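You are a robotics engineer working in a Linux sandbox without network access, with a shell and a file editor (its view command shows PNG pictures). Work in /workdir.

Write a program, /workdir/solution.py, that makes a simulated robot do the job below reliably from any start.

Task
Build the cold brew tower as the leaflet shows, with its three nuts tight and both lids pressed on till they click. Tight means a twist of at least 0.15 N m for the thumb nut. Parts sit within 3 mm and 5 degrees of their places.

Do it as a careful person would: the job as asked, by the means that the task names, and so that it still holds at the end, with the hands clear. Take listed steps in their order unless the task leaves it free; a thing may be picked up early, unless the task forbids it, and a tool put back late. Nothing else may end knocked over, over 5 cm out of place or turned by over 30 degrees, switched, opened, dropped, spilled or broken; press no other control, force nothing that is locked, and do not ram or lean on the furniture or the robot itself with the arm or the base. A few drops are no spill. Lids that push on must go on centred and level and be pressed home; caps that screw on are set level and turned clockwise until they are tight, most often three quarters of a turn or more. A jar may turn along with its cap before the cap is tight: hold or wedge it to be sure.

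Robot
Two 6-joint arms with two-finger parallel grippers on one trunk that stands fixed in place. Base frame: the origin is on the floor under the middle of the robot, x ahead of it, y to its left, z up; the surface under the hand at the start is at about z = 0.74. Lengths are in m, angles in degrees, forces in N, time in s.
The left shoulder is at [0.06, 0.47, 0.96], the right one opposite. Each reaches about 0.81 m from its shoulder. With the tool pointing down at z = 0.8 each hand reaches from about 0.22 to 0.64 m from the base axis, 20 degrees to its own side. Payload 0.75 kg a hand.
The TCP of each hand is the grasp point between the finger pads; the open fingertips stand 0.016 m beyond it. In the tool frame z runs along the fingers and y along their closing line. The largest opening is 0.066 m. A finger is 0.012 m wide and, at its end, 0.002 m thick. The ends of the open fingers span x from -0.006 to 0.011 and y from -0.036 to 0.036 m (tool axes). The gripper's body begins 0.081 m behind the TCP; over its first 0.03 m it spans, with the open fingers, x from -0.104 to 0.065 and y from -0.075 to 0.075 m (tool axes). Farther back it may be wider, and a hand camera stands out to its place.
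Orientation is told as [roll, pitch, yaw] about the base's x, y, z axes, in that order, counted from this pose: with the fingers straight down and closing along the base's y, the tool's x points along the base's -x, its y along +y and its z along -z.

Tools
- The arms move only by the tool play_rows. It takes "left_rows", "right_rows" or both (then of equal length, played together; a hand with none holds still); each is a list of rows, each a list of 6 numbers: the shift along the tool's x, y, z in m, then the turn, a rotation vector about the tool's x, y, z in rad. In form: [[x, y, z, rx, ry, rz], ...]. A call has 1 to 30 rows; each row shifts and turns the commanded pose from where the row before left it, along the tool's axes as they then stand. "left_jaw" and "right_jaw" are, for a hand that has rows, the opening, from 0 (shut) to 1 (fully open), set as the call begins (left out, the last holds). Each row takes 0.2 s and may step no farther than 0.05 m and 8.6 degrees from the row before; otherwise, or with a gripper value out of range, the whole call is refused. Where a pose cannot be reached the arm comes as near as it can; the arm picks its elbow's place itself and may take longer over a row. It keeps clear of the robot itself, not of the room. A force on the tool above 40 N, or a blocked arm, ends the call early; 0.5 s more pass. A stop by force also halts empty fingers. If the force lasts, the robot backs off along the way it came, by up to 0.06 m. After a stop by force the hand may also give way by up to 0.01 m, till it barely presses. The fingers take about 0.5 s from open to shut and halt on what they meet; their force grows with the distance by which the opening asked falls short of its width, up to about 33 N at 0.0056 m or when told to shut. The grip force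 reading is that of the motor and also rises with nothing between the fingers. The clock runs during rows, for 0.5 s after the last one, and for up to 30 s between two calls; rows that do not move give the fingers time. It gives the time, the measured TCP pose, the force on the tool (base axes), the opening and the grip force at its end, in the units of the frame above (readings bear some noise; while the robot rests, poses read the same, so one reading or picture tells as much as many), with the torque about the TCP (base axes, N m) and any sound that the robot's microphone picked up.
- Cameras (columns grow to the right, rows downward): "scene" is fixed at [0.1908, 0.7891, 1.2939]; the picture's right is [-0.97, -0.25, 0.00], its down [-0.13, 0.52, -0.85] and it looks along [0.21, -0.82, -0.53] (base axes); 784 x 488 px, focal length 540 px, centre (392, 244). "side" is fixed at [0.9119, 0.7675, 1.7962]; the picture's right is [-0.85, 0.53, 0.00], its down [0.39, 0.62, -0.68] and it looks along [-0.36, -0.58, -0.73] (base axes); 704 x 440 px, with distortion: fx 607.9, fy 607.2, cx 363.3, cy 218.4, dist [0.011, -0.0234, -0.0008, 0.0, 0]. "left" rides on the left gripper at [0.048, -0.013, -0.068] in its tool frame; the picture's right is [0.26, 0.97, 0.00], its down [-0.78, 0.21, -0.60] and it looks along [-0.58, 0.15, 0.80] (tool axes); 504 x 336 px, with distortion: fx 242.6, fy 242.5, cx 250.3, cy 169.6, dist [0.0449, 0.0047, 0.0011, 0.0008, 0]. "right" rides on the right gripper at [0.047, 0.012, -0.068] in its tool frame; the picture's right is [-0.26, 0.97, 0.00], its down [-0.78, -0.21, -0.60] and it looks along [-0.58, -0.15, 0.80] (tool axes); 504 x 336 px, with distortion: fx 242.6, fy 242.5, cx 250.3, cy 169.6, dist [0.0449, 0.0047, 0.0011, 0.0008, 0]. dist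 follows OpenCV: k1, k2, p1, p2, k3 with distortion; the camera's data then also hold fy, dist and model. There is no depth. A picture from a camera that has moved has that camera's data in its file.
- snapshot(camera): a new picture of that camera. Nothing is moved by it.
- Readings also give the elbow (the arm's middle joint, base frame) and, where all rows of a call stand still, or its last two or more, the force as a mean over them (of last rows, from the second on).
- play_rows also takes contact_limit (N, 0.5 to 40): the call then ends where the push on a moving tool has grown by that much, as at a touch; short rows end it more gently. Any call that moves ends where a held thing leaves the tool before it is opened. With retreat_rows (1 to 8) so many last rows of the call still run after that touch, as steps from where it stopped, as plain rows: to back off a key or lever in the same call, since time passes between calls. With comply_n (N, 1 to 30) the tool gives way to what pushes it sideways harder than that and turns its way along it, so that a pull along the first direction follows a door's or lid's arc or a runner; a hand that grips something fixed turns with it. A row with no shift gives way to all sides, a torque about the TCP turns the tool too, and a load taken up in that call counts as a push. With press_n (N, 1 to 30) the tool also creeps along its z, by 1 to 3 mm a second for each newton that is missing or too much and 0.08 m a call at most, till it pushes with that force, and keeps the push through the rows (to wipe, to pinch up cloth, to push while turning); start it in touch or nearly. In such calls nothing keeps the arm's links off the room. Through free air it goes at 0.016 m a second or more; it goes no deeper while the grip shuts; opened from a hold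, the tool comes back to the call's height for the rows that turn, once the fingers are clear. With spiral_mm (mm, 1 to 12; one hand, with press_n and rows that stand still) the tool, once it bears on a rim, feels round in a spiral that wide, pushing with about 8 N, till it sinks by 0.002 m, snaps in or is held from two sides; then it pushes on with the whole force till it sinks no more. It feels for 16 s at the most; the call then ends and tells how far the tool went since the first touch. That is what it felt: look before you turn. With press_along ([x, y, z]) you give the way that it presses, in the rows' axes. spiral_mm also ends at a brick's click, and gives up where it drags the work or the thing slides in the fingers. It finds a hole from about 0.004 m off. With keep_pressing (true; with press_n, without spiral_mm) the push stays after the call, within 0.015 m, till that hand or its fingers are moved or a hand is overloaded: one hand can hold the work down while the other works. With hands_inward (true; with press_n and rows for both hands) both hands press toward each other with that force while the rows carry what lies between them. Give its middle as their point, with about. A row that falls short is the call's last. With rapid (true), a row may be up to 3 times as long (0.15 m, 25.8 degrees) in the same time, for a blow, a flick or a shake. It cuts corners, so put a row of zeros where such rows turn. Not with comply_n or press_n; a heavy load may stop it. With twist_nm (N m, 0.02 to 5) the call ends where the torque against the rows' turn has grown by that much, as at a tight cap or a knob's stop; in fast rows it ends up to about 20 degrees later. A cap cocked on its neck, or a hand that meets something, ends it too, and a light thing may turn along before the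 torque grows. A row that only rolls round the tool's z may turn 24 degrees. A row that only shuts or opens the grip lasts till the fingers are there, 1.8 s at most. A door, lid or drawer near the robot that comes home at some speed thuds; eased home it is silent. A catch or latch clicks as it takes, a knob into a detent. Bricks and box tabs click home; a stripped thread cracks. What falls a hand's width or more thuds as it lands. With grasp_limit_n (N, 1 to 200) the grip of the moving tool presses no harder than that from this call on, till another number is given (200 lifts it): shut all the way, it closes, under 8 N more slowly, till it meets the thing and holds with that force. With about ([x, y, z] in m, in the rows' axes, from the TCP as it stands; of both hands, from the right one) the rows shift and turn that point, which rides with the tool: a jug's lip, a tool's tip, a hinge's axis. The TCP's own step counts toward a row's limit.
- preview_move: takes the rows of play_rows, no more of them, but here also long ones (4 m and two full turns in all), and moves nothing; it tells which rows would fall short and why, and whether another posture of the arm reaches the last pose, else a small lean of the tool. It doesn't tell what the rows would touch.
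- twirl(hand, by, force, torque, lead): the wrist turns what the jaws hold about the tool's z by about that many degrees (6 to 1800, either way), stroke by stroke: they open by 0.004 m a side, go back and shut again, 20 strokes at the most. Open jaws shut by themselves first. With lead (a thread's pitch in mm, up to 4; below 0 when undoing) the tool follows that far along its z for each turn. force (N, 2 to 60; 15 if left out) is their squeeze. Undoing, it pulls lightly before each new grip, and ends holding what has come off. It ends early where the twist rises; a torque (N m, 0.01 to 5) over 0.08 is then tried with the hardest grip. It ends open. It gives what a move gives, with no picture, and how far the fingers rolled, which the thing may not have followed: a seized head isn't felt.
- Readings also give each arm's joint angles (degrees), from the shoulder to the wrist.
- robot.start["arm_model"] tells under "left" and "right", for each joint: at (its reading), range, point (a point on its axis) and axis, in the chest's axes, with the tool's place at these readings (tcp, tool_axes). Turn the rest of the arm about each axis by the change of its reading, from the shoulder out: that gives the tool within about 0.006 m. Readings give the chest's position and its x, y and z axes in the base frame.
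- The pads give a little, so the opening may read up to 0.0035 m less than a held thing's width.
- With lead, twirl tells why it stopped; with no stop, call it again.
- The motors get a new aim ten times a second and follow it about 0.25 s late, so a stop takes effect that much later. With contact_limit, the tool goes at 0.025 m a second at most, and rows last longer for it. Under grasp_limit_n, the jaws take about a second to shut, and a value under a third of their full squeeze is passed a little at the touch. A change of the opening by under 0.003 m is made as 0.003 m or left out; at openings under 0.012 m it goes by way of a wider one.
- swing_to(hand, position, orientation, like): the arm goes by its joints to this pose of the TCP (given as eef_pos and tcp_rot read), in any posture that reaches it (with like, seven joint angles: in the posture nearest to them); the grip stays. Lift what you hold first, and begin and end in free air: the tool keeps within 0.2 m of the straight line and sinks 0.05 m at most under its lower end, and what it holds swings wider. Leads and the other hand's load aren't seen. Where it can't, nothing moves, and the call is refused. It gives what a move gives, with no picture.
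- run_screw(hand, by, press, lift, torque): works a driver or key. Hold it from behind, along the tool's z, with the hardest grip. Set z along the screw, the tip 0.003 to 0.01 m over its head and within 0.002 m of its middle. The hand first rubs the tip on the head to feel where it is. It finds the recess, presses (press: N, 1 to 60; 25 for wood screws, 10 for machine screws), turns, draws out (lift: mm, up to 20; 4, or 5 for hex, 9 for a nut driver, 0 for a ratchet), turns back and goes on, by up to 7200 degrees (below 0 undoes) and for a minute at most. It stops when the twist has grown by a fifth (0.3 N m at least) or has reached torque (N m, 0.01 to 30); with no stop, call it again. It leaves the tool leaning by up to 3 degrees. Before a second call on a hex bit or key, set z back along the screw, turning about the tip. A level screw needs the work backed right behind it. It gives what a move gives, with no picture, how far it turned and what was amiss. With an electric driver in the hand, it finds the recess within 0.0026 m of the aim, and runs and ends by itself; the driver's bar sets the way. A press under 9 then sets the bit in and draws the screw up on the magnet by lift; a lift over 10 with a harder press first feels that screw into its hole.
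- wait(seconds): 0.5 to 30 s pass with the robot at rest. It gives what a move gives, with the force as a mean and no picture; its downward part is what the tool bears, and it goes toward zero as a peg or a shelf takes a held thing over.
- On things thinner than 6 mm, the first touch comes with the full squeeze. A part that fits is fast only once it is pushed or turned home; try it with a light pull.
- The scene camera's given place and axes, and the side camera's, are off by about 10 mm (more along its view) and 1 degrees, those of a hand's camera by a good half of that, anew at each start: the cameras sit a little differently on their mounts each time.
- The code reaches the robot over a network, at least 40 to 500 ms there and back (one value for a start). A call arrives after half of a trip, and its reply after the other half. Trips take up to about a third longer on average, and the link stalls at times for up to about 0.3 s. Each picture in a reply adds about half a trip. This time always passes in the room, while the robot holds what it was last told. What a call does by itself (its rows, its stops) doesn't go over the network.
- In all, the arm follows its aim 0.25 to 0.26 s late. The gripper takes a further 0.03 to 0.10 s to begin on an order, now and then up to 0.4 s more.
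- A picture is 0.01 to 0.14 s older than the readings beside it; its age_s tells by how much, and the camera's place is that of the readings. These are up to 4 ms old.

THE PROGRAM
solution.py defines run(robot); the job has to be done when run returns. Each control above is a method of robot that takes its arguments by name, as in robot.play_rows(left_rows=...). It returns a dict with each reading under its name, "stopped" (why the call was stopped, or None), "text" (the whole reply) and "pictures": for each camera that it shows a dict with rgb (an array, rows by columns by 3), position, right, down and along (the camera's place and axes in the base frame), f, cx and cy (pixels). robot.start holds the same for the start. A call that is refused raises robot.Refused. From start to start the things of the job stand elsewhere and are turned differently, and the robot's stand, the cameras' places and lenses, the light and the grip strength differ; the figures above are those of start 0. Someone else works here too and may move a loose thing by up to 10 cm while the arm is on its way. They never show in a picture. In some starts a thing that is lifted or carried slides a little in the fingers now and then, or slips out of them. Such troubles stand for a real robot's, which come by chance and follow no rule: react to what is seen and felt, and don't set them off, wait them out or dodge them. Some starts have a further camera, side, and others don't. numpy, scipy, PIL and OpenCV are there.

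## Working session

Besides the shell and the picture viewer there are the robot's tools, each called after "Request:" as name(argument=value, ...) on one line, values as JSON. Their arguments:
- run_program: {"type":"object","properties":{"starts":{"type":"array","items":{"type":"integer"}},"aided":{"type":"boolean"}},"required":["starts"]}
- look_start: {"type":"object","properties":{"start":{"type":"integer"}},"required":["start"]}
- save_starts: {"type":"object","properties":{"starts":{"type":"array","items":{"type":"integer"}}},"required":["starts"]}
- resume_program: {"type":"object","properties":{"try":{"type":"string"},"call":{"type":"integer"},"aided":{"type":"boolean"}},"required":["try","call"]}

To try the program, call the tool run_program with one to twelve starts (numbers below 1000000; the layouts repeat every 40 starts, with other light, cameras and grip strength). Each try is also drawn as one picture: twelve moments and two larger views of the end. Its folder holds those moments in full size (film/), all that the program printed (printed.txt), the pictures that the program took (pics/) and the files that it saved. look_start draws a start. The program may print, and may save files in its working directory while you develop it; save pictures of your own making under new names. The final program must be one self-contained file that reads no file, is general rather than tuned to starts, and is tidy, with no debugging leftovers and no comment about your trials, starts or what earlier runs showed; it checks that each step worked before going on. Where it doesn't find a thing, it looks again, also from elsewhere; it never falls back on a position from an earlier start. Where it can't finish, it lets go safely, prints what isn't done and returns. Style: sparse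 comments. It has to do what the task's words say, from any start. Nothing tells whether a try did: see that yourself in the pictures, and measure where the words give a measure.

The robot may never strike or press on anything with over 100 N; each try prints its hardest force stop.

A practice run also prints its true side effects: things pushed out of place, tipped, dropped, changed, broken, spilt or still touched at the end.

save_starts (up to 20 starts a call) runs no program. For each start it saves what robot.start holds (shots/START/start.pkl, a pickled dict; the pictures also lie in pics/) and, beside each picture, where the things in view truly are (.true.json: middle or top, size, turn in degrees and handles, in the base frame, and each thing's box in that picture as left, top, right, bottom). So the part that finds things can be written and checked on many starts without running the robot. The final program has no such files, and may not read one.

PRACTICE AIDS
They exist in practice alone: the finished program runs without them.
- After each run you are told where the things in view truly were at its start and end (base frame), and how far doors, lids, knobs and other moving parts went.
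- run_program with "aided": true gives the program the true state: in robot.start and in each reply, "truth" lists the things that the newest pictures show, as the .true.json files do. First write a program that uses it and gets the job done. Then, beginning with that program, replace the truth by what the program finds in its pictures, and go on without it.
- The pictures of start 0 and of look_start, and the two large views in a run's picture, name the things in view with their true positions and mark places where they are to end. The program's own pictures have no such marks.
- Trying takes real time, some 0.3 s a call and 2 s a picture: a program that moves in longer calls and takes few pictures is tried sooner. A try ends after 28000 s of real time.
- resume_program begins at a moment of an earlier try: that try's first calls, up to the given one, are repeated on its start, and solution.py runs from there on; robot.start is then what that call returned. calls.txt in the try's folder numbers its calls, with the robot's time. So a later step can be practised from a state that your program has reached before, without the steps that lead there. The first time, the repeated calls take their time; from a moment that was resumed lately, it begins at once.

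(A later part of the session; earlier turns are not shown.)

```bash
cd /workdir/runs; sort -k4 -n /tmp/mem.txt | tail -1; for s in 0 2 6 9; do echo "--- $s"; grep -E 'TROUBLE|CHECK |DROPPED|ODD|stock' 021_start$s/say.txt | cut -c1-170 | head -6; done
```

```text
02:16:39 Mem: 3984 2338 1495 13 371 1646 9.58
--- 0
[95 159] stock 2.0 doubt [] wanted  found 20
[202 401] CHECK coaster 0.64 139 [-0.16 -0.82 -1.51] [0.   3.35]
[207 412] CHECK coaster 0.61 253 [-0.07 -0.76 -2.17] [0.01 3.29]
[207 412] TROUBLE Trouble("the coaster isn't in its place")
[231 475] TROUBLE Trouble('no grip for the coaster')
[254 563] TROUBLE Trouble('no grip for the coaster')
--- 2
[94 164] stock 2.0 doubt [] wanted  found 18
[116 232] stock 2.0 doubt [] wanted ['sleeve', 'sleeve'] found [('sleeve', [605.0, 172.0, 742.0]), ('sleeve', [605.0, 222.0, 742.0])]
[229 477] CHECK coaster 0.62 141 [ 3.37 -2.02  0.16] [-1.79  0.12]
[235 493] CHECK coaster 0.58 256 [ 1.74 -2.82 -0.55] [0.41 1.54]
[235 493] TROUBLE Trouble("the coaster isn't in its place")
[259 562] TROUBLE Trouble('no grip for the coaster')
--- 6
[93 174] stock 2.0 doubt [] wanted  found 20
[187 408] CHECK coaster 0.6 118 [ 0.13 -0.79 -1.99] [-1.01  3.01]
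[192 420] CHECK coaster 0.63 245 [ 1.43  0.39 -2.27] [-1.4   3.04]
[192 420] TROUBLE Trouble("the coaster isn't in its place")
[211 476] TROUBLE Trouble('no grip for the coaster')
[232 559] TROUBLE Trouble('no grip for the coaster')
--- 9
[94 168] stock 2.0 doubt [] wanted  found 20
[187 397] CHECK coaster 0.56 125 [ 0.97  1.28 -1.56] [-0.73 -3.49]
[194 414] CHECK coaster 0.62 244 [ 0.73 -0.51 -1.58] [-1.62  2.65]
[194 414] TROUBLE Trouble("the coaster isn't in its place")
[217 512] ODD play_rows {'stopped': 'stopped in row 21 (left hand): the force on the tool passed its limit at 40 N (the readings are from after the stop); the commanded p
[217 512] TROUBLE Halted('stopped in row 21 (left hand): the force on the tool passed its limit at 40 N (the readings are from after the stop); the commanded pose is now 
```

```bash
cd /workdir/runs; for s in 4 8 10 12; do echo "--- $s"; grep -E 'TROUBLE|CHECK |DROPPED|ODD|stock|relay|set down' 021_start$s/say.txt | cut -c1-150 | head -34; done
```

```text
--- 4
[95 157] stock 2.0 doubt [] wanted  found 18
[117 226] stock 2.0 doubt [] wanted ['sleeve', 'tank'] found [('sleeve', [574.0, 210.0, 744.0]), ('tank', [451.0, -450.0, 739.0])]
[216 435] CHECK coaster 0.67 152 [-1.57  0.09 -1.82] [0.29 2.93]
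[271 543] CHECK beaker 0.42 189 [ 1.36  1.26 -0.71] [0.92 1.13]
[326 658] CHECK brown lid 0.9 208 [1.09 1.53 0.29] [-0.33  0.49]
[340 685] ODD play_rows {'heard': 'snap'}
[348 703] CHECK brown lid 0.8 203 [ 0.87  0.86 -0.56] [ 0.29 -1.14]
[397 800] CHECK sleeve 0.83 152 [ 0.45 -1.54  1.59] [-0.14  0.23]
[446 884] CHECK sleeve 0.76 97 [-0.01  0.9   0.46] [-1.1   0.24]
[498 973] CHECK sleeve 0.94 161 [-0.99 -0.3  -0.23] [0.08 0.04]
[588 1124] CHECK shelf 0.74 312 [-1.25 -1.02 -0.11] [-0.16 -0.12]
[731 1354] CHECK cup 0.42 184 [-0.56  2.44  1.32] [2.43 0.25]
[814 1502] CHECK filter 0.8 128 [ 1.19 -0.47 -1.33] [0.1  0.49]
[870 1600] CHECK sleeve 0.82 137 [-0.52 -0.5   0.22] [0.1  0.21]
[914 1684] CHECK sleeve 0.93 137 [-0.84 -0.8   0.46] [0.08 0.29]
[962 1775] CHECK sleeve 0.93 138 [-0.73  0.08 -0.33] [0.07 0.2 ]
[1003 1849] CHECK shelf 0.84 369 [-0.33 -0.08  0.57] [ 0.16 -0.01]
[1213 2179] CHECK nut 0.73 75 [-1.04  1.84  0.6 ] [0.29 0.4 ]
[1364 2487] TROUBLE Trouble("the nut doesn't get tight")
[1504 2790] ODD play_rows {'stopped': 'stopped in row 6 (right hand): the held thing left the tool; the commanded pose is now the measured one', 'stop
[1504 2790] TROUBLE Halted('stopped in row 6 (right hand): the held thing left the tool; the commanded pose is now the measured one')
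[1699 3173] TROUBLE Trouble("the nut doesn't get tight")
[2037 3733] CHECK nut 0.79 87 [0.68 0.42 0.7 ] [-0.25  0.33]
[2134 3970] ODD play_rows {'stopped': 'stopped in row 14 (left hand): the held thing left the tool; the commanded pose is now the measured one', 'stop
[2134 3970] TROUBLE Halted('stopped in row 14 (left hand): the held thing left the tool; the commanded pose is now the measured one')
[2168 4041] ODD play_rows {'stopped': 'stopped in row 14 (left hand): the held thing left the tool; the commanded pose is now the measured one', 'stop
[2168 4041] TROUBLE Halted('stopped in row 14 (left hand): the held thing left the tool; the commanded pose is now the measured one')
[2210 4132] ODD play_rows {'stopped': 'stopped in row 6 (left hand): the held thing left the tool; the commanded pose is now the measured one', 'stopp
[2210 4132] TROUBLE Halted('stopped in row 6 (left hand): the held thing left the tool; the commanded pose is now the measured one')
[2211 4133] TROUBLE Trouble("out of the left arm's reach")
[2212 4135] TROUBLE Trouble("out of the left arm's reach")
[2213 4136] TROUBLE Trouble("out of the left arm's reach")
[2213 4136] TROUBLE Trouble("out of the left arm's reach")
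--- 8
[93 184] stock 2.0 doubt [] wanted  found 20
[190 435] CHECK coaster 0.58 128 [ 0.98  1.16 -1.09] [-1.25 -2.1 ]
[244 582] CHECK beaker 0.42 240 [-1.05  1.18 -1.08] [-0.78  0.15]
[250 599] relay brown lid 0.5949503934937928 [0.49 0.05 0.74]
[271 674] set down brown lid [484.75  50.55 740.46]
[321 798] ODD play_rows {'heard': 'snap'}
[329 814] CHECK brown lid 0.82 200 [ 0.28 -1.79  0.14] [ 0.76 -0.62]
[353 869] CHECK brown lid 0.84 191 [ 0.6  -1.62 -0.04] [-0.31  0.15]
[353 869] TROUBLE Trouble("the brown lid doesn't snap on")
[383 950] CHECK brown lid 0.82 207 [-0.61 -0.95  0.98] [ 1.07 -1.3 ]
[383 950] TROUBLE Trouble("the brown lid doesn't snap on")
[415 1036] CHECK brown lid 0.83 203 [-0.1  -1.28 -0.02] [ 0.82 -0.58]
[415 1036] TROUBLE Trouble("the brown lid doesn't snap on")
[448 1121] CHECK brown lid 0.78 158 [ 0.03 -1.22 -0.27] [ 0.48 -0.37]
[448 1121] TROUBLE Trouble("the brown lid doesn't snap on")
[479 1202] CHECK brown lid 0.82 208 [-0.57 -0.8   1.02] [ 0.96 -1.36]
[479 1202] TROUBLE Trouble("the brown lid doesn't snap on")
[514 1293] CHECK brown lid 0.81 206 [-0.64 -1.    0.4 ] [ 0.94 -1.32]
[514 1293] TROUBLE Trouble("the brown lid doesn't snap on")
[546 1379] CHECK brown lid 0.74 134 [-0.24 -1.04 -0.14] [-0.06 -0.21]
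[546 1379] TROUBLE Trouble("the brown lid doesn't snap on")
--- 10
[93 162] stock 2.0 doubt [] wanted  found 20
[193 399] CHECK coaster 0.6 121 [ 0.8  -0.09 -2.25] [0.24 0.93]
[244 506] CHECK beaker 0.42 209 [-0.16  0.86 -0.39] [0.77 1.16]
[276 585] TROUBLE Trouble('no way to bring the brown lid in')
[286 608] set down brown lid [ 349.69 -403.81  743.  ]
[349 742] CHECK brown lid 0.63 125 [-0.92 -2.73  0.55] [0.79 0.85]
[359 765] ODD play_rows {'heard': 'snap'}
[367 785] CHECK brown lid 0.57 148 [ 1.34 -0.99  0.63] [-0.07  1.17]
[452 945] CHECK sleeve 0.9 144 [-0.05  1.62 -1.01] [ 0.03 -0.72]
[511 1054] CHECK sleeve 0.83 115 [-0.14 -0.65  0.73] [0.07 0.08]
[558 1139] CHECK sleeve 0.85 154 [ 0.99 -0.85  0.44] [-0.48  0.42]
[689 1345] CHECK shelf 0.67 264 [ 1.08 -1.15  2.78] [0.77 0.1 ]
[748 1461] CHECK cup 0.41 172 [-1.24 -0.52  0.26] [ 0.11 -0.96]
[795 1560] CHECK filter 0.8 106 [ 1.04 -0.79 -0.57] [-0.13 -0.42]
[846 1656] CHECK sleeve 0.94 148 [ 0.55 -0.65 -0.69] [-0.39  0.  ]
[932 1856] TROUBLE Trouble('the sleeve sticks')
[943 1882] set down sleeve [556.4  249.01 743.  ]
[970 1938] stock 0.16 doubt ['sleeve'] wanted ['sleeve'] found []
[987 1970] stock 0.25 doubt ['sleeve'] wanted ['sleeve'] found []
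[1021 2037] stock 2.0 doubt ['sleeve'] wanted ['sleeve'] found []
[1021 2037] TROUBLE Trouble('the sleeve is nowhere to be seen')
[1042 2088] stock 0.16 doubt ['sleeve'] wanted ['sleeve'] found []
[1059 2118] stock 0.25 doubt ['sleeve'] wanted ['sleeve'] found []
[1093 2182] stock 2.0 doubt ['sleeve'] wanted ['sleeve'] found []
[1093 2182] TROUBLE Trouble('the sleeve is nowhere to be seen')
[1114 2231] stock 0.16 doubt ['sleeve'] wanted ['sleeve'] found []
[1130 2254] stock 0.25 doubt ['sleeve'] wanted ['sleeve'] found []
[1163 2315] stock 2.0 doubt ['sleeve'] wanted ['sleeve'] found []
[1163 2315] TROUBLE Trouble('the sleeve is nowhere to be seen')
[1184 2362] stock 0.16 doubt ['sleeve'] wanted ['sleeve'] found []
[1200 2387] stock 0.25 doubt ['sleeve'] wanted ['sleeve'] found []
[1234 2448] stock 2.0 doubt ['sleeve'] wanted ['sleeve'] found []
[1234 2448] TROUBLE Trouble('the sleeve is nowhere to be seen')
[1255 2494] stock 0.16 doubt ['sleeve'] wanted ['sleeve'] found []
--- 12
[93 188] stock 2.0 doubt [] wanted  found 20
[206 468] CHECK coaster 0.59 129 [ 0.44 -1.02 -1.51] [0.06 1.92]
[265 613] CHECK beaker 0.39 199 [-0.4   2.62 -3.22] [-0.24  1.95]
[320 754] CHECK brown lid 0.81 170 [ 0.09 -1.17  0.41] [-0.34  1.31]
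[335 787] ODD play_rows {'heard': 'snap'}
[343 809] CHECK brown lid 0.77 199 [ 0.19 -1.61 -0.88] [-0.02  1.15]
[394 921] CHECK sleeve 0.83 147 [-0.56  0.3   2.16] [ 0.04 -0.16]
[446 1038] CHECK sleeve 0.69 97 [0.8  1.07 1.19] [-0.01  0.01]
[571 1262] CHECK sleeve 0.84 143 [ 0.02 -0.33  1.75] [ 0.02 -0.07]
[624 1382] CHECK shelf 0.87 345 [ 0.29 -0.65  1.39] [ 0.21 -0.14]
[682 1520] CHECK cup 0.44 169 [-1.2  -0.8   0.04] [ 0.47 -2.2 ]
[736 1641] CHECK filter 0.85 111 [-0.67  0.71 -0.88] [-0.72 -0.29]
[780 1739] CHECK sleeve 0.85 143 [-0.84  1.53  1.99] [-0.21  0.17]
[993 2146] CHECK sleeve 0.9 109 [0.9  1.47 0.34] [0.09 0.07]
[1105 2352] CHECK sleeve 0.74 129 [-0.46  2.15  1.78] [ 0.01 -0.  ]
[1150 2451] CHECK shelf 0.8 332 [ 1.69 -0.5  -0.33] [-0.25  0.18]
[1224 2583] CHECK nut 0.72 71 [ 0.82 -1.92  0.45] [0.97 0.35]
[1384 2975] TROUBLE Trouble("the nut doesn't get tight")
[1407 3038] TROUBLE Trouble("the nut can't be made out")
[1421 3081] TROUBLE Trouble("the tower isn't where it was")
[1428 3106] TROUBLE Trouble("the tower isn't where it was")
[1435 3131] TROUBLE Trouble("the tower isn't where it was")
[1441 3154] TROUBLE Trouble("the tower isn't where it was")
[1447 3176] TROUBLE Trouble("the tower isn't where it was")
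```

```bash
cd /workdir; wc -l src/*.py dev/*.py; ls runs | tail -20
```

```text
   184 src/a_kin.py
   151 src/b_space.py
   189 src/c_arm.py
   277 src/d_view.py
    94 src/e_parts.py
   148 src/f_fit.py
   129 src/g_find.py
   159 src/h_bench.py
    74 src/i_grips.py
   263 src/j_hands.py
   440 src/k_tower.py
    19 dev/a1.py
    16 dev/a2.py
     9 dev/a3.py
    16 dev/a4.py
     9 dev/a5.py
     7 dev/a6.py
    11 dev/a7.py
    41 dev/base.py
    22 dev/c1.py
    49 dev/c2.py
     4 dev/c3.py
     9 dev/c4.py
    16 dev/c5.py
    32 dev/cal0.py
    12 dev/chk1.py
     5 dev/d0.py
    48 dev/d1.py
    32 dev/d2.py
    25 dev/d3.py
    19 dev/d4.py
    57 dev/design.py
    10 dev/dry.py
     9 dev/ed.py
    39 dev/ex2.py
    49 dev/ex3.py
    41 dev/ex4.py
    32 dev/fake0.py
    33 dev/fake1.py
     6 dev/fake2.py
    17 dev/fr1.py
    33 dev/fr2.py
     1 dev/full.py
    11 dev/h1.py
    16 dev/h2.py
    23 dev/h3.py
    21 dev/h4.py
    13 dev/h5.py
     4 dev/h6.py
    67 dev/harness.py
    35 dev/kin.py
    30 dev/kv.py
    19 dev/lib.py
    13 dev/m1.py
    17 dev/mont.py
    28 dev/p1.py
    12 dev/p2.py
    15 dev/plot.py
    23 dev/pre.py
    12 dev/prep.py
    21 dev/seq.py
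    21 dev/sfm0.py
    28 dev/sfm1.py
    45 dev/sfm2.py
    52 dev/sfm3.py
    34 dev/sfm4.py
    27 dev/sfm5.py
    17 dev/t_cal.py
     5 dev/v1.py
    13 dev/v2.py
     9 dev/v3.py
    25 dev/v4.py
    34 dev/v5.py
    16 dev/v6.py
    11 dev/v7.py
    52 dev/x1.py
    20 dev/x2.py
    25 dev/x3.py
    38 dev/x4.py
    12 dev/x5.py
    19 dev/x6.py
     4 dev/y1.py
    48 dev/y2.py
  3771 total
014_start20
014_start26
014_start3
014_start31
014_start5
014_start7
015_start7
016_start7
017_start7
018_start7
019_start7
020_start1
021_start0
021_start10
021_start12
021_start2
021_start4
021_start6
021_start8
021_start9
```

```bash
cd /workdir; cat src/k_tower.py
```

```text
# ---------------------------------------------------------------- the tower

Step = collections.namedtuple("Step", "name mate place entry")


def step(name, mate, height, entry, where=(0, 0, 0)):
    """A part's foot ends at a height in its mate's frame; they first meet when it is higher by entry. Both in mm."""
    return Step(name, mate, where + height * MM * UP, entry * MM)


LEAFLET = [step("coaster", "base", 16.3, 4), step("beaker", "coaster", 10, 3), step("brown lid", "beaker", 52, 8),
           *(step("sleeve", "base", 20, 215, post) for post in POSTS), step("shelf", "base", 115, 120),
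           step("cup", "shelf", -13, 21), step("filter", "cup", 23, 41),
           *(step("sleeve", "base", 123, 112, post) for post in POSTS), step("shelf", "base", 218, 17),
           *(step("nut", "base", 229.7, 5.3, post) for post in POSTS),
           step("tank", "shelf", -8, 16), step("pale lid", "tank", 64, 8), step("needle", "pale lid", -55, 71)]
IN_TOWER = np.array([MM, MM, MM, 0.5 * DEG, 0.5 * DEG, DEG])
FINGERTIP = np.array([8.5, 0, 16]) * MM
SHELF_TOP, PITCH, TIGHT = 226 * MM, MM, 0.24


def touching(arm, tilt, tip):
    """The pose in the tool of a level face that the fingertips touch."""
    return seat_in(arm, Grip(0, 0, 0, 0, 0, 0), tilt, tip)


class Builder(Hands):
    """The leaflet's steps."""

    def mate(self, step):
        return [part for part in self.built if part.name == step.mate][-1]

    def target(self, step):
        return self.mate(step).pose @ frame(None, step.place)

    def refit_tower(self, views, scale=1):
        """Moves the base and all that is built on it onto the views; gives how many edge points agree."""
        base = self.built[0]
        solid = [part.shape.at(carry(inverse(base.seat), part.place)) for part in self.built[1:] if not part.shape.glass]
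        whole = Thing("tower", base.seat, sum(solid, base.shape))
        loose = [thing for thing in self.things if thing not in self.built and not thing.astray]
        share, count = fit(whole, views, loose, np.array([2 * MM * scale] * 2 + [MM, 0.15 * DEG, 0.15 * DEG, 1.5 * DEG * scale]))
        move = whole.seat @ inverse(base.seat)
        say('tower', round(share, 2), count, (whole.place - base.place) * 1000, np.degrees(to_rotvec(move[:3, :3])), round(np.degrees(lean(whole.seat)), 2)); keep('tower', views, [whole], self)  #D
        if share < 0.45:
            return 0
        for part in self.built:
            part.seat = move @ part.seat
        return count

    def find_tower(self):
        base = self.built[0]
        if len(self.built) == 1:
            return self.inspect(base)
        views = []
        for arm in self.arms:
            self.park(arm.partner)
            views += self.watch(arm, base, 1, (45, 60))
        if not any([self.refit_tower(views, scale) for scale in (6, 2, 1)]):
            raise Trouble("the tower isn't where it was")

    def ways_to_post(self, arm, grip, poses, post):
        """Marks and tool poses for holding a post while the base goes through some poses, the best first."""
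        base, start, spaces, options = self.built[0], self.built[0].seat, [], []
        for base.seat in (poses[0], poses[-1]):
            spaces.append(self.space(arm, width=grip.opening, other=len(poses) == 1))
        base.seat = start
        for tilt, swing in itertools.product(grip.tilts, range(-60, 61, 10)):
            places = carry(poses, post[None])[:, 0]
            tools = frame(turn(2, bearing(places[0] - SHOULDER[arm.hand]) + swing * DEG), places) @ inverse(seat_in(arm, grip, tilt))
            path = trace(arm.hand, [tools[0] @ frame(None, -0.04 * UP), *tools])
            if path is not None:
                ends = (way_down(space, tool, 0.0).mark for space, tool in zip(spaces, tools[[0, -1]]))
                options.append((min(comfort(path), *ends) - abs(swing) / 400, tools))
        return max(options, key=lambda option: option[0], default=(0, None))

    def hold_post(self, arm, grip, tool):
        base = self.built[0]
        tool = inverse(base.seat) @ tool
        arm.jaws(grip.opening)
        self.travel(arm, joints(arm.hand, base.seat @ tool @ frame(None, -0.04 * UP)))
        if not self.refit_tower([arm.look()], 0.5):
            raise Trouble("the tower isn't where it was")
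        arm.line(base.seat @ tool, 0.05)
        arm.settle(base.seat @ tool, 1.2 * MM, 2)
        arm.jaws(0, grip.force)
        say('post', arm.hand, arm.width * 1000)  #D
        if abs(arm.width - grip.width) > 4 * MM:
            raise Trouble("the post wasn't caught")

    def leave_post(self, arm, grip):
        arm.jaws(grip.opening)
        arm.line(arm.pose @ frame(None, -0.05 * UP), 0.05)

    def stand(self):
        """Slides the base to where both arms reach over it, with a rod towards each shoulder."""
        base = self.built[0]
        for _ in range(5):
            self.inspect(base)
            spots = [spot for spot in self.free_spots(0.088, self.built)
                     if self.room_at(np.linspace(base.place, spot, 12)[2:], self.built).min() > 0.08] + [base.place]
            spot = min(spots, key=lambda spot: np.abs(spot[:2] - [0.335, -0.02]).sum())
            yaw = wrap(bearing(base.seat[:, 0]), 120 * DEG)
            base.seat = frame(turn(2, yaw), base.place)
            say('stand', base.place * 1000, round(np.degrees(yaw), 1), 'to', spot * 1000)  #D
            if norm((spot - base.place)[:2]) < 0.012 and abs(yaw) < 8 * DEG:
                return
            self.slide(frame(None, [*spot[:2], base.place[2]]))
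        raise Trouble("the base doesn't go where it is wanted")

    def slide(self, target):
        """Draws the base along by a rod in each hand, or with one hand if the other can't reach."""
        base, grip = self.built[0], grips(0, 58, 6, 26, 200, range(45, 76, 10))[0]
        poses = np.concatenate([[base.seat], blend(base.seat, target, 24)])
        plans = {arm: self.ways_to_post(arm, grip, poses, post) for arm, post in zip(self.arms, POSTS[1:])}
        say('slide', [round(p[0], 2) for p in plans.values()])  #D
        plans = {arm: tools for arm, (mark, tools) in plans.items() if mark > 0.25}
        if not plans:
            raise Trouble("the base is out of reach")
        for arm, tools in plans.items():
            self.hold_post(arm, grip, base.seat @ inverse(poses[0]) @ tools[0])
        next(iter(plans)).send(*(arm.orders(trace(arm.hand, tools[1:], arm.q)) for arm, tools in plans.items()))
        base.seat = target
        for arm in plans:
            self.leave_post(arm, grip)

    def bring(self, arm, step):
        """Holds the load just over where it enters its mate; gives the postures from which the other arm watches."""
        load, watcher, way = arm.load, arm.partner, None
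        for _ in range(3):
            way = self.way_in(arm, self.target(step))
            say('bring', round(way.mark, 2), None if way.path is None else np.degrees(way.path[[0, -1]]).round().tolist())  #D
            if way.mark < 0.08:
                break
            self.travel(arm, way.path[0])
            arm.ahead, view, planned = list(forward(arm.hand, way.path)), arm.look(), way.mark
            self.regard(arm, [view])
            zone = carry(self.target(step), np.vstack([circle(min(load.shape.radius, 0.055), 8) + (step.entry + z) * UP
                                                       for z in (-0.01, 0.02)]))
            if watcher.width < 0.06:
                watcher.jaws(FULLY_OPEN)
            if step.entry + 0.01 < self.rise_over(zone.mean(0) - step.entry * UP):
                views = self.views_from(watcher, self.viewpoints(watcher, zone, 1 + (planned < 0.9), (45, 60), (0.2, 0.26)))
                if not self.refit_tower([view, *views]):
                    raise Trouble("the tower isn't where it was")
                self.regard(arm, [view, *views])
            way = self.way_in(arm, self.target(step), way.tool)
            if way.mark > max(0.05, min(0.5 * planned, 0.25)):
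                arm.line(shifted(way.tool, (load.place[2] - self.target(step)[2, 3]) * UP))
                arm.line(shifted(way.tool, (step.entry + 0.012) * UP))
                return self.viewpoints(watcher, zone, 2, (50, 65, 80), (0.15, 0.19, 0.24, 0.3), [load, self.mate(step)])
        raise Trouble(f"no way to bring the {load.name} in")

    def gauge(self, arm, step, postures):
        """Measures the held part and the tower in the same views, those of the other arm included."""
        views, mate = self.views_from(arm.partner, postures) + [arm.look()], self.mate(step)
        if not self.regard(arm, views):
            raise Trouble(f"the {step.name} can't be made out in the hand")
        if not self.refit_tower(views):
            raise Trouble("the tower isn't where it was")
        if mate is not self.built[0]:
            was = mate.place  #D
            share, count = fit(mate, views, self.things, IN_TOWER * [1, 1, 0.5, 0.3, 0.3, 1])
            say('mate', round(share, 2), count, (mate.place - was) * 1000)  #D
        keep('gauge', views, [arm.load, mate], self)  #D

    def astray_by(self, part, step):
        """How far a part is beside and above its place, and how much it leans."""
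        off = inverse(self.target(step)) @ part.pose
        return norm(off[:2, 3]), off[2, 3], lean(off)

    def insert(self, arm, step):
        """Feels the held part into its mate, measuring afresh whenever it stands on the rim."""
        load, depth, postures = arm.load, max(step.entry - 0.007, 0), None
        for _ in range(14):
            postures = self.bring(arm, step) if postures is None else postures
            self.gauge(arm, step, postures)
            way, foot = self.way_in(arm, self.target(step), arm.pose), load.seat[:3, 3]
            say('off', (load.place - self.target(step)[:3, 3]) * 1000, round(np.degrees(apart(arm.pose, way.tool)[1]), 1), round(way.mark, 2))  #D
            if way.mark < 0.02:
                self.get_clear(arm)
                postures = None
                continue
            if apart(arm.pose, way.tool)[1] > 2 * DEG:
                arm.line(shifted(way.tool, (step.entry + 0.008) * UP), 0.04)
            arm.settle(shifted(way.tool, (step.entry + 0.005) * UP), 0.6 * MM, 6, foot)
            was = load.place - self.target(step)[:3, 3]  #D
            arm.line(shifted(way.tool, depth * UP), 0.025)
            say('probed', was * 1000, (load.place - self.target(step)[:3, 3] - depth * UP) * 1000, arm.force)  #D
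            self.regard(arm, [arm.partner.look(), arm.look()])
            beside, above, slant = self.astray_by(load, step)
            say('in?', np.array([beside * 1000, (above - depth) * 1000, np.degrees(slant)]))  #D
            if beside < 4 * MM and above - depth < min(3 * MM, 0.7 * step.entry) + 0.02 * (step.entry == 0) and slant < 3 * DEG:
                return
            arm.line(shifted(way.tool, (step.entry + 0.01) * UP), 0.04)
        raise Trouble(f"the {step.name} doesn't go in")

    def lower(self, arm, step):
        """Lowers the load in stages, and eases it where it sticks."""
        load = arm.load
        for _ in range(4):
            goal = aligned(arm.pose, load, self.target(step))
            for height in spaced(self.astray_by(load, step)[1], -1.5 * MM, 0.04)[1:]:
                arm.line(shifted(goal, height * UP), 0.04)
                above = self.astray_by(load, step)[1]
                say('lower', round(height * 1000), (load.place - self.target(step)[:3, 3] - height * UP) * 1000, arm.force)  #D
                if above > height + 6 * MM:
                    break
            if self.astray_by(load, step)[1] < 3.5 * MM:
                return
            arm.line(shifted(arm.pose, 3 * MM * UP), 0.025)
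            self.regard(arm, self.watch(arm.partner, load, 2, (50, 65, 80)) + [arm.look()])
        raise Trouble(f"the {step.name} sticks")

    def check(self, arm, part, step):
        """Looks whether a part that was let go is in its place, and counts it as built if it is."""
        slants, views = (20, 40, 55) if part.name == "filter" else (45, 60, 75), []
        for watcher, count in ((arm.partner, 1), (arm, 1), (arm, 2)):
            views += self.watch(watcher, part, count, slants)
            if watcher is arm:
                self.refit_tower(views)
                part.seat = self.target(step)
                share, count = fit(part, views, self.things, IN_TOWER * [2, 2, 2, 4, 4, 1])
                beside, above, slant = self.astray_by(part, step)
                off = inverse(self.target(step)) @ part.pose; say('CHECK', part.name, round(share, 2), count, off[:3, 3] * 1000, np.degrees(off[:2, 2])); keep('check', views, [part, self.mate(step)], self)  #D
                seen = share > (0.28 if part.shape.glass else 0.4)
                if seen and beside < 3 * MM and above < 3 * MM and slant < 3 * DEG:
                    shift = (part.place - self.target(step)[:3, 3]) * [1, 1, 0]
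                    part.seat = shifted(self.target(step), shift * min(1, MM / (beside + 1e-9)))
                    self.built.append(part)
                    return
        part.astray = not seen
        raise Trouble(f"the {part.name} isn't in its place")

    def add(self, step):
        arm = self.fetch(step.name, self.target(step))
        part = arm.load
        self.insert(arm, step)
        self.lower(arm, step)
        self.let_go(arm, self.start_thread(arm, part) if step.name == "nut" else ())
        self.check(arm, part, step)

    def lay_coaster(self, step):
        """The open hand doesn't pass between the rods, so the coaster is set on the plate and pushed into its recess."""
        self.stand()
        base, pushes = self.built[0], []
        for arm, tilt, gap in itertools.product(self.arms, np.radians([45, 52]), np.radians([60, 180, 300])):
            seat = touching(arm, tilt, np.array([-2, 0, 16]) * MM) @ frame(None, [0.028, 0, -0.014])
            end = frame(turn(2, gap + np.pi), step.place) @ inverse(seat)
            start, space = shifted(end, 0.06 * heading(gap)), self.space(arm, width=0.016, other=False)
            mark = min(way_down(space, base.pose @ end, 0).mark, way_down(space, base.pose @ start, 0.07).mark)
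            pushes.append((mark + 0.3 * (arm is self.right), arm, gap, start, end))
        _, pusher, gap, start, end = max(pushes, key=lambda push: push[0])
        beside = Step("coaster", "base", 0.048 * heading(gap) + 0.02 * UP, 0)
        arm = self.fetch("coaster", self.target(beside))
        coaster = arm.load
        self.insert(arm, beside)
        self.let_go(arm)
        if pusher is not arm:
            self.park(arm)
        pusher.jaws(0.016)
        self.travel(pusher, joints(pusher.hand, shifted(base.pose @ start, 0.05 * UP)))
        pusher.line(base.pose @ start)
        pusher.settle(base.pose @ start, 0.8 * MM, 3)
        pusher.line(base.pose @ end, 0.025)
        coaster.seat = self.target(step)
        pusher.line(base.pose @ start)
        pusher.line(shifted(pusher.pose, 0.05 * UP))
        self.check(pusher, coaster, step)

    def press(self, step):
        """Presses a lid home with the fingertips, harder and harder till it snaps."""
        lid, ways = self.built[-1], []
        top = lid.pose @ frame(None, lid.shape.height * UP)
        for arm, tilt in itertools.product(self.arms, np.radians([0, 9, 11, 13, 20, 30, 45, 60])):
            space = self.space(arm, [lid], width=0.022, other=False)
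            way = best_way(space, top, touching(arm, tilt, FINGERTIP), self.rise_over(top[:3, 3]))
            ways.append((min(way.mark, 0.5) + 0.5 * np.cos(tilt) + 0.05 * way.mark, way, arm))
        _, way, arm = max(ways, key=lambda entry: entry[0])
        say('press', arm.hand, round(way.mark, 2), round(np.degrees(np.arccos(-way.tool[2, 2]))))  #D
        self.park(arm.partner)
        arm.jaws(0.022)
        self.travel(arm, way.path[0])
        arm.line(shifted(way.tool, 0.008 * UP))
        arm.settle(shifted(way.tool, 0.005 * UP), 0.8 * MM, 4)
        arm.heard = ""
        for force in range(3, 37, 3):
            arm.bear(shifted(way.tool, -MM * UP), FINGERTIP + arm.fingers, force)
            say('force', force, (carry(arm.pose, FINGERTIP) - carry(way.tool, FINGERTIP)) * 1000, arm.force, arm.heard)  #D
            if "snap" in arm.heard or norm(arm.force) > 34:
                break
        arm.line(shifted(way.tool, 0.01 * UP), 0.03)
        self.get_clear(arm)
        snapped, self.built = "snap" in arm.heard, self.built[:-1]
        self.check(arm, lid, step)
        if not snapped:
            raise Trouble(f"the {lid.name} doesn't snap on")

    def swing_round(self, arm, tool, axis, way, space, most):
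        """The joints' path as far as the tool can go round an upright axis, one way or the other."""
        path, back = [joints(arm.hand, tool, arm.q if arm.load else None)], shifted(tool, -axis)
        while path[0] is not None and 5 * len(path) <= most:
            q = joints(arm.hand, shifted(frame(turn(2, way * 5 * DEG * len(path))) @ back, axis), path[-1])
            if q is None or comfort(q[None]) < 0.4 or len(path) % 3 == 0 and space.clearance(q) < 0.008:
                break
            path.append(q)
        return path

    def start_thread(self, arm, nut):
        """Turns a nut that was just set on; gives the way back."""
        space = self.space(arm, self.built, load=False)
        tool = shifted(aligned(arm.pose, nut, frame(None, nut.place)), -1.5 * MM * UP)
        path = self.swing_round(arm, tool, nut.place, -1, space, 120)
        say('start thread', 5 * len(path) - 5)  #D
        arm.follow(path, 0.12)
        return path[::-1]

    def screw(self, step):
        """Turns a nut down in strokes while the other hand holds a post; the grip is light enough to slip in time."""
        nut, base, strokes = self.built[-1], self.built[0], []
        grip, post_grip = GRIPS["nut"][0], grips(0, 70, 18, 36, 15, range(55, 81, 5))[0]
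        for arm, tilt in itertools.product(self.arms, np.radians([0, 4, 8, 12, 16, 22, 30, 40])):
            seat = seat_in(arm, grip, tilt)
            tool = frame(turn(2, bearing(nut.place - SHOULDER[arm.hand])), nut.place) @ inverse(seat)
            space = self.space(arm, self.built, width=0.04, other=False)
            back, on = (5 * len(self.swing_round(arm, tool, nut.place, way, space, 140)) - 5 for way in (1, -1))
            strokes.append((back + on - 3 * tilt / DEG if back and on else -999, arm, tool[:3, :3], seat, back, on))
        _, arm, axes, seat, back, on = max(strokes, key=lambda stroke: stroke[0])
        helper, angles = arm.partner, np.radians(np.arange(back - 5, -on + 4, -5))

        def stroke():
            turns = turn(2, angles) @ axes @ seat[:3, :3]
            return frame(turns, nut.place + angles[:, None] * PITCH / (2 * np.pi) * UP - angles[0] * PITCH / (2 * np.pi) * UP) @ inverse(seat)

        self.park(arm)
        posts = [post for post in POSTS if norm((post - step.place)[:2]) > 0.01]
        mark, tools = max((self.ways_to_post(helper, post_grip, base.seat[None], post) for post in posts), key=lambda way: way[0])
        say('screw', arm.hand, round(np.degrees(np.arccos(-axes[2, 2]))), back, on, 'hold', round(mark, 2))  #D
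        if mark < 0.1:
            raise Trouble("no way to hold the tower")
        self.hold_post(helper, post_grip, tools[0])
        arm.jaws(0.04)
        middle = len(angles) // 2
        self.travel(arm, joints(arm.hand, shifted(stroke()[middle], 0.03 * UP)))
        force, turned, free, tight = 10, 0, [], False
        while turned < 7 * 360 and not tight:
            share, count = fit(nut, [arm.look()], self.things, np.array([1.5 * MM, 1.5 * MM, MM, 0, 0, 0]))
            if share < 0.4:
                raise Trouble("the nut can't be made out")
            if not free:
                arm.line(stroke()[middle], 0.04)
                arm.follow(trace(arm.hand, stroke()[middle::-1], arm.q))
            arm.settle(stroke()[0], 0.8 * MM, 2, PAD)
            arm.jaws(0, force)
            if abs(arm.width - grip.width) > 4 * MM:
                raise Trouble("the nut wasn't caught")
            path = trace(arm.hand, shifted(stroke(), -MM * UP), arm.q)
            for part in np.array_split(path, 1 + len(path) // 20):
                arm.follow(part, rest=0)
                turned += 5 * len(part)
                free.append(-arm.torque @ arm.pose[:3, 2])
                twist = free[-1] - np.median(free[:3])
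                say('turn', turned, 'h', round((nut.place[2] - base.place[2]) * 1000, 1), round(share, 2), 'tz', round(free[-1], 3), force, round(arm.width * 1000, 1), arm.force, arm.heard)  #D
                if twist > 0.09:
                    break
            tight = twist > TIGHT
            force += 5 * (twist > 0.09)
            done = np.flatnonzero((path == part[-1]).all(1))[0]
            nut.seat = shifted(nut.seat, -PITCH * done / 72 * (twist < 0.09) * UP)
            arm.jaws(0.04)
            end = middle if tight or turned >= 7 * 360 else 0
            arm.follow(trace(arm.hand, stroke()[spaced(done, end, 1).round().astype(int)], arm.q))
        arm.line(shifted(arm.pose, 0.03 * UP), 0.05)
        self.leave_post(helper, post_grip)
        if not tight:
            raise Trouble("the nut doesn't get tight")

    def recover(self):
        """Frees and empties the hands, and looks where the tower is."""
        self.unseen = []
        for arm in self.arms:
            if not arm.load and arm.width < 0.03:
                arm.jaws(arm.width + 0.012)
            self.get_clear(arm)
        for arm in self.arms:
            if not arm.load:
                self.park(arm)
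        for arm in self.arms:
            if arm.load:
                self.regard(arm, [arm.look()])
                self.set_down(arm, self.places_for(arm.load))

    def persist(self, action, *arguments):
        """Does something, and after a mishap sets things right and does it again."""
        for attempt in range(7):
            try:
                if attempt:
                    self.recover()
                    if self.built:
                        self.find_tower()
                return action(*arguments)
            except Exception as error:
                say('TROUBLE', repr(error) if isinstance(error, Trouble) else _tb.format_exc())  #D
                trouble = error
        raise Trouble(trouble)

    def carry_out(self, step):
        self.persist(self.lay_coaster if step.name == "coaster" else self.add, step)
        if step.name == "nut":
            self.persist(self.screw, step)
        if step.name.endswith("lid"):
            self.persist(lambda: self.press(step) if self.built[-1].name == step.name else (self.add(step), self.press(step)))

    def finish(self):
        for _ in range(3):
            try:
                self.recover()
                for arm in self.arms:
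                    self.park(arm)
                return
            except Exception as error:
                print(f"While clearing the hands: {error}")


def run(robot):
    builder, steps = Builder(robot), list(LEAFLET)
    try:
        builder.wake()
        builder.persist(builder.calibrate)
        builder.persist(builder.prepare)
        while steps:
            checkpoint(builder, str(len(LEAFLET) - len(steps))); say('=====', steps[0].name)  #D
            builder.carry_out(steps[0])
            steps.pop(0)
        print("The tower is built.")
    except Exception as error:
        print(f"Stopped: {error}. Not done: {', '.join(step.name for step in steps)}.")
    builder.finish()
```

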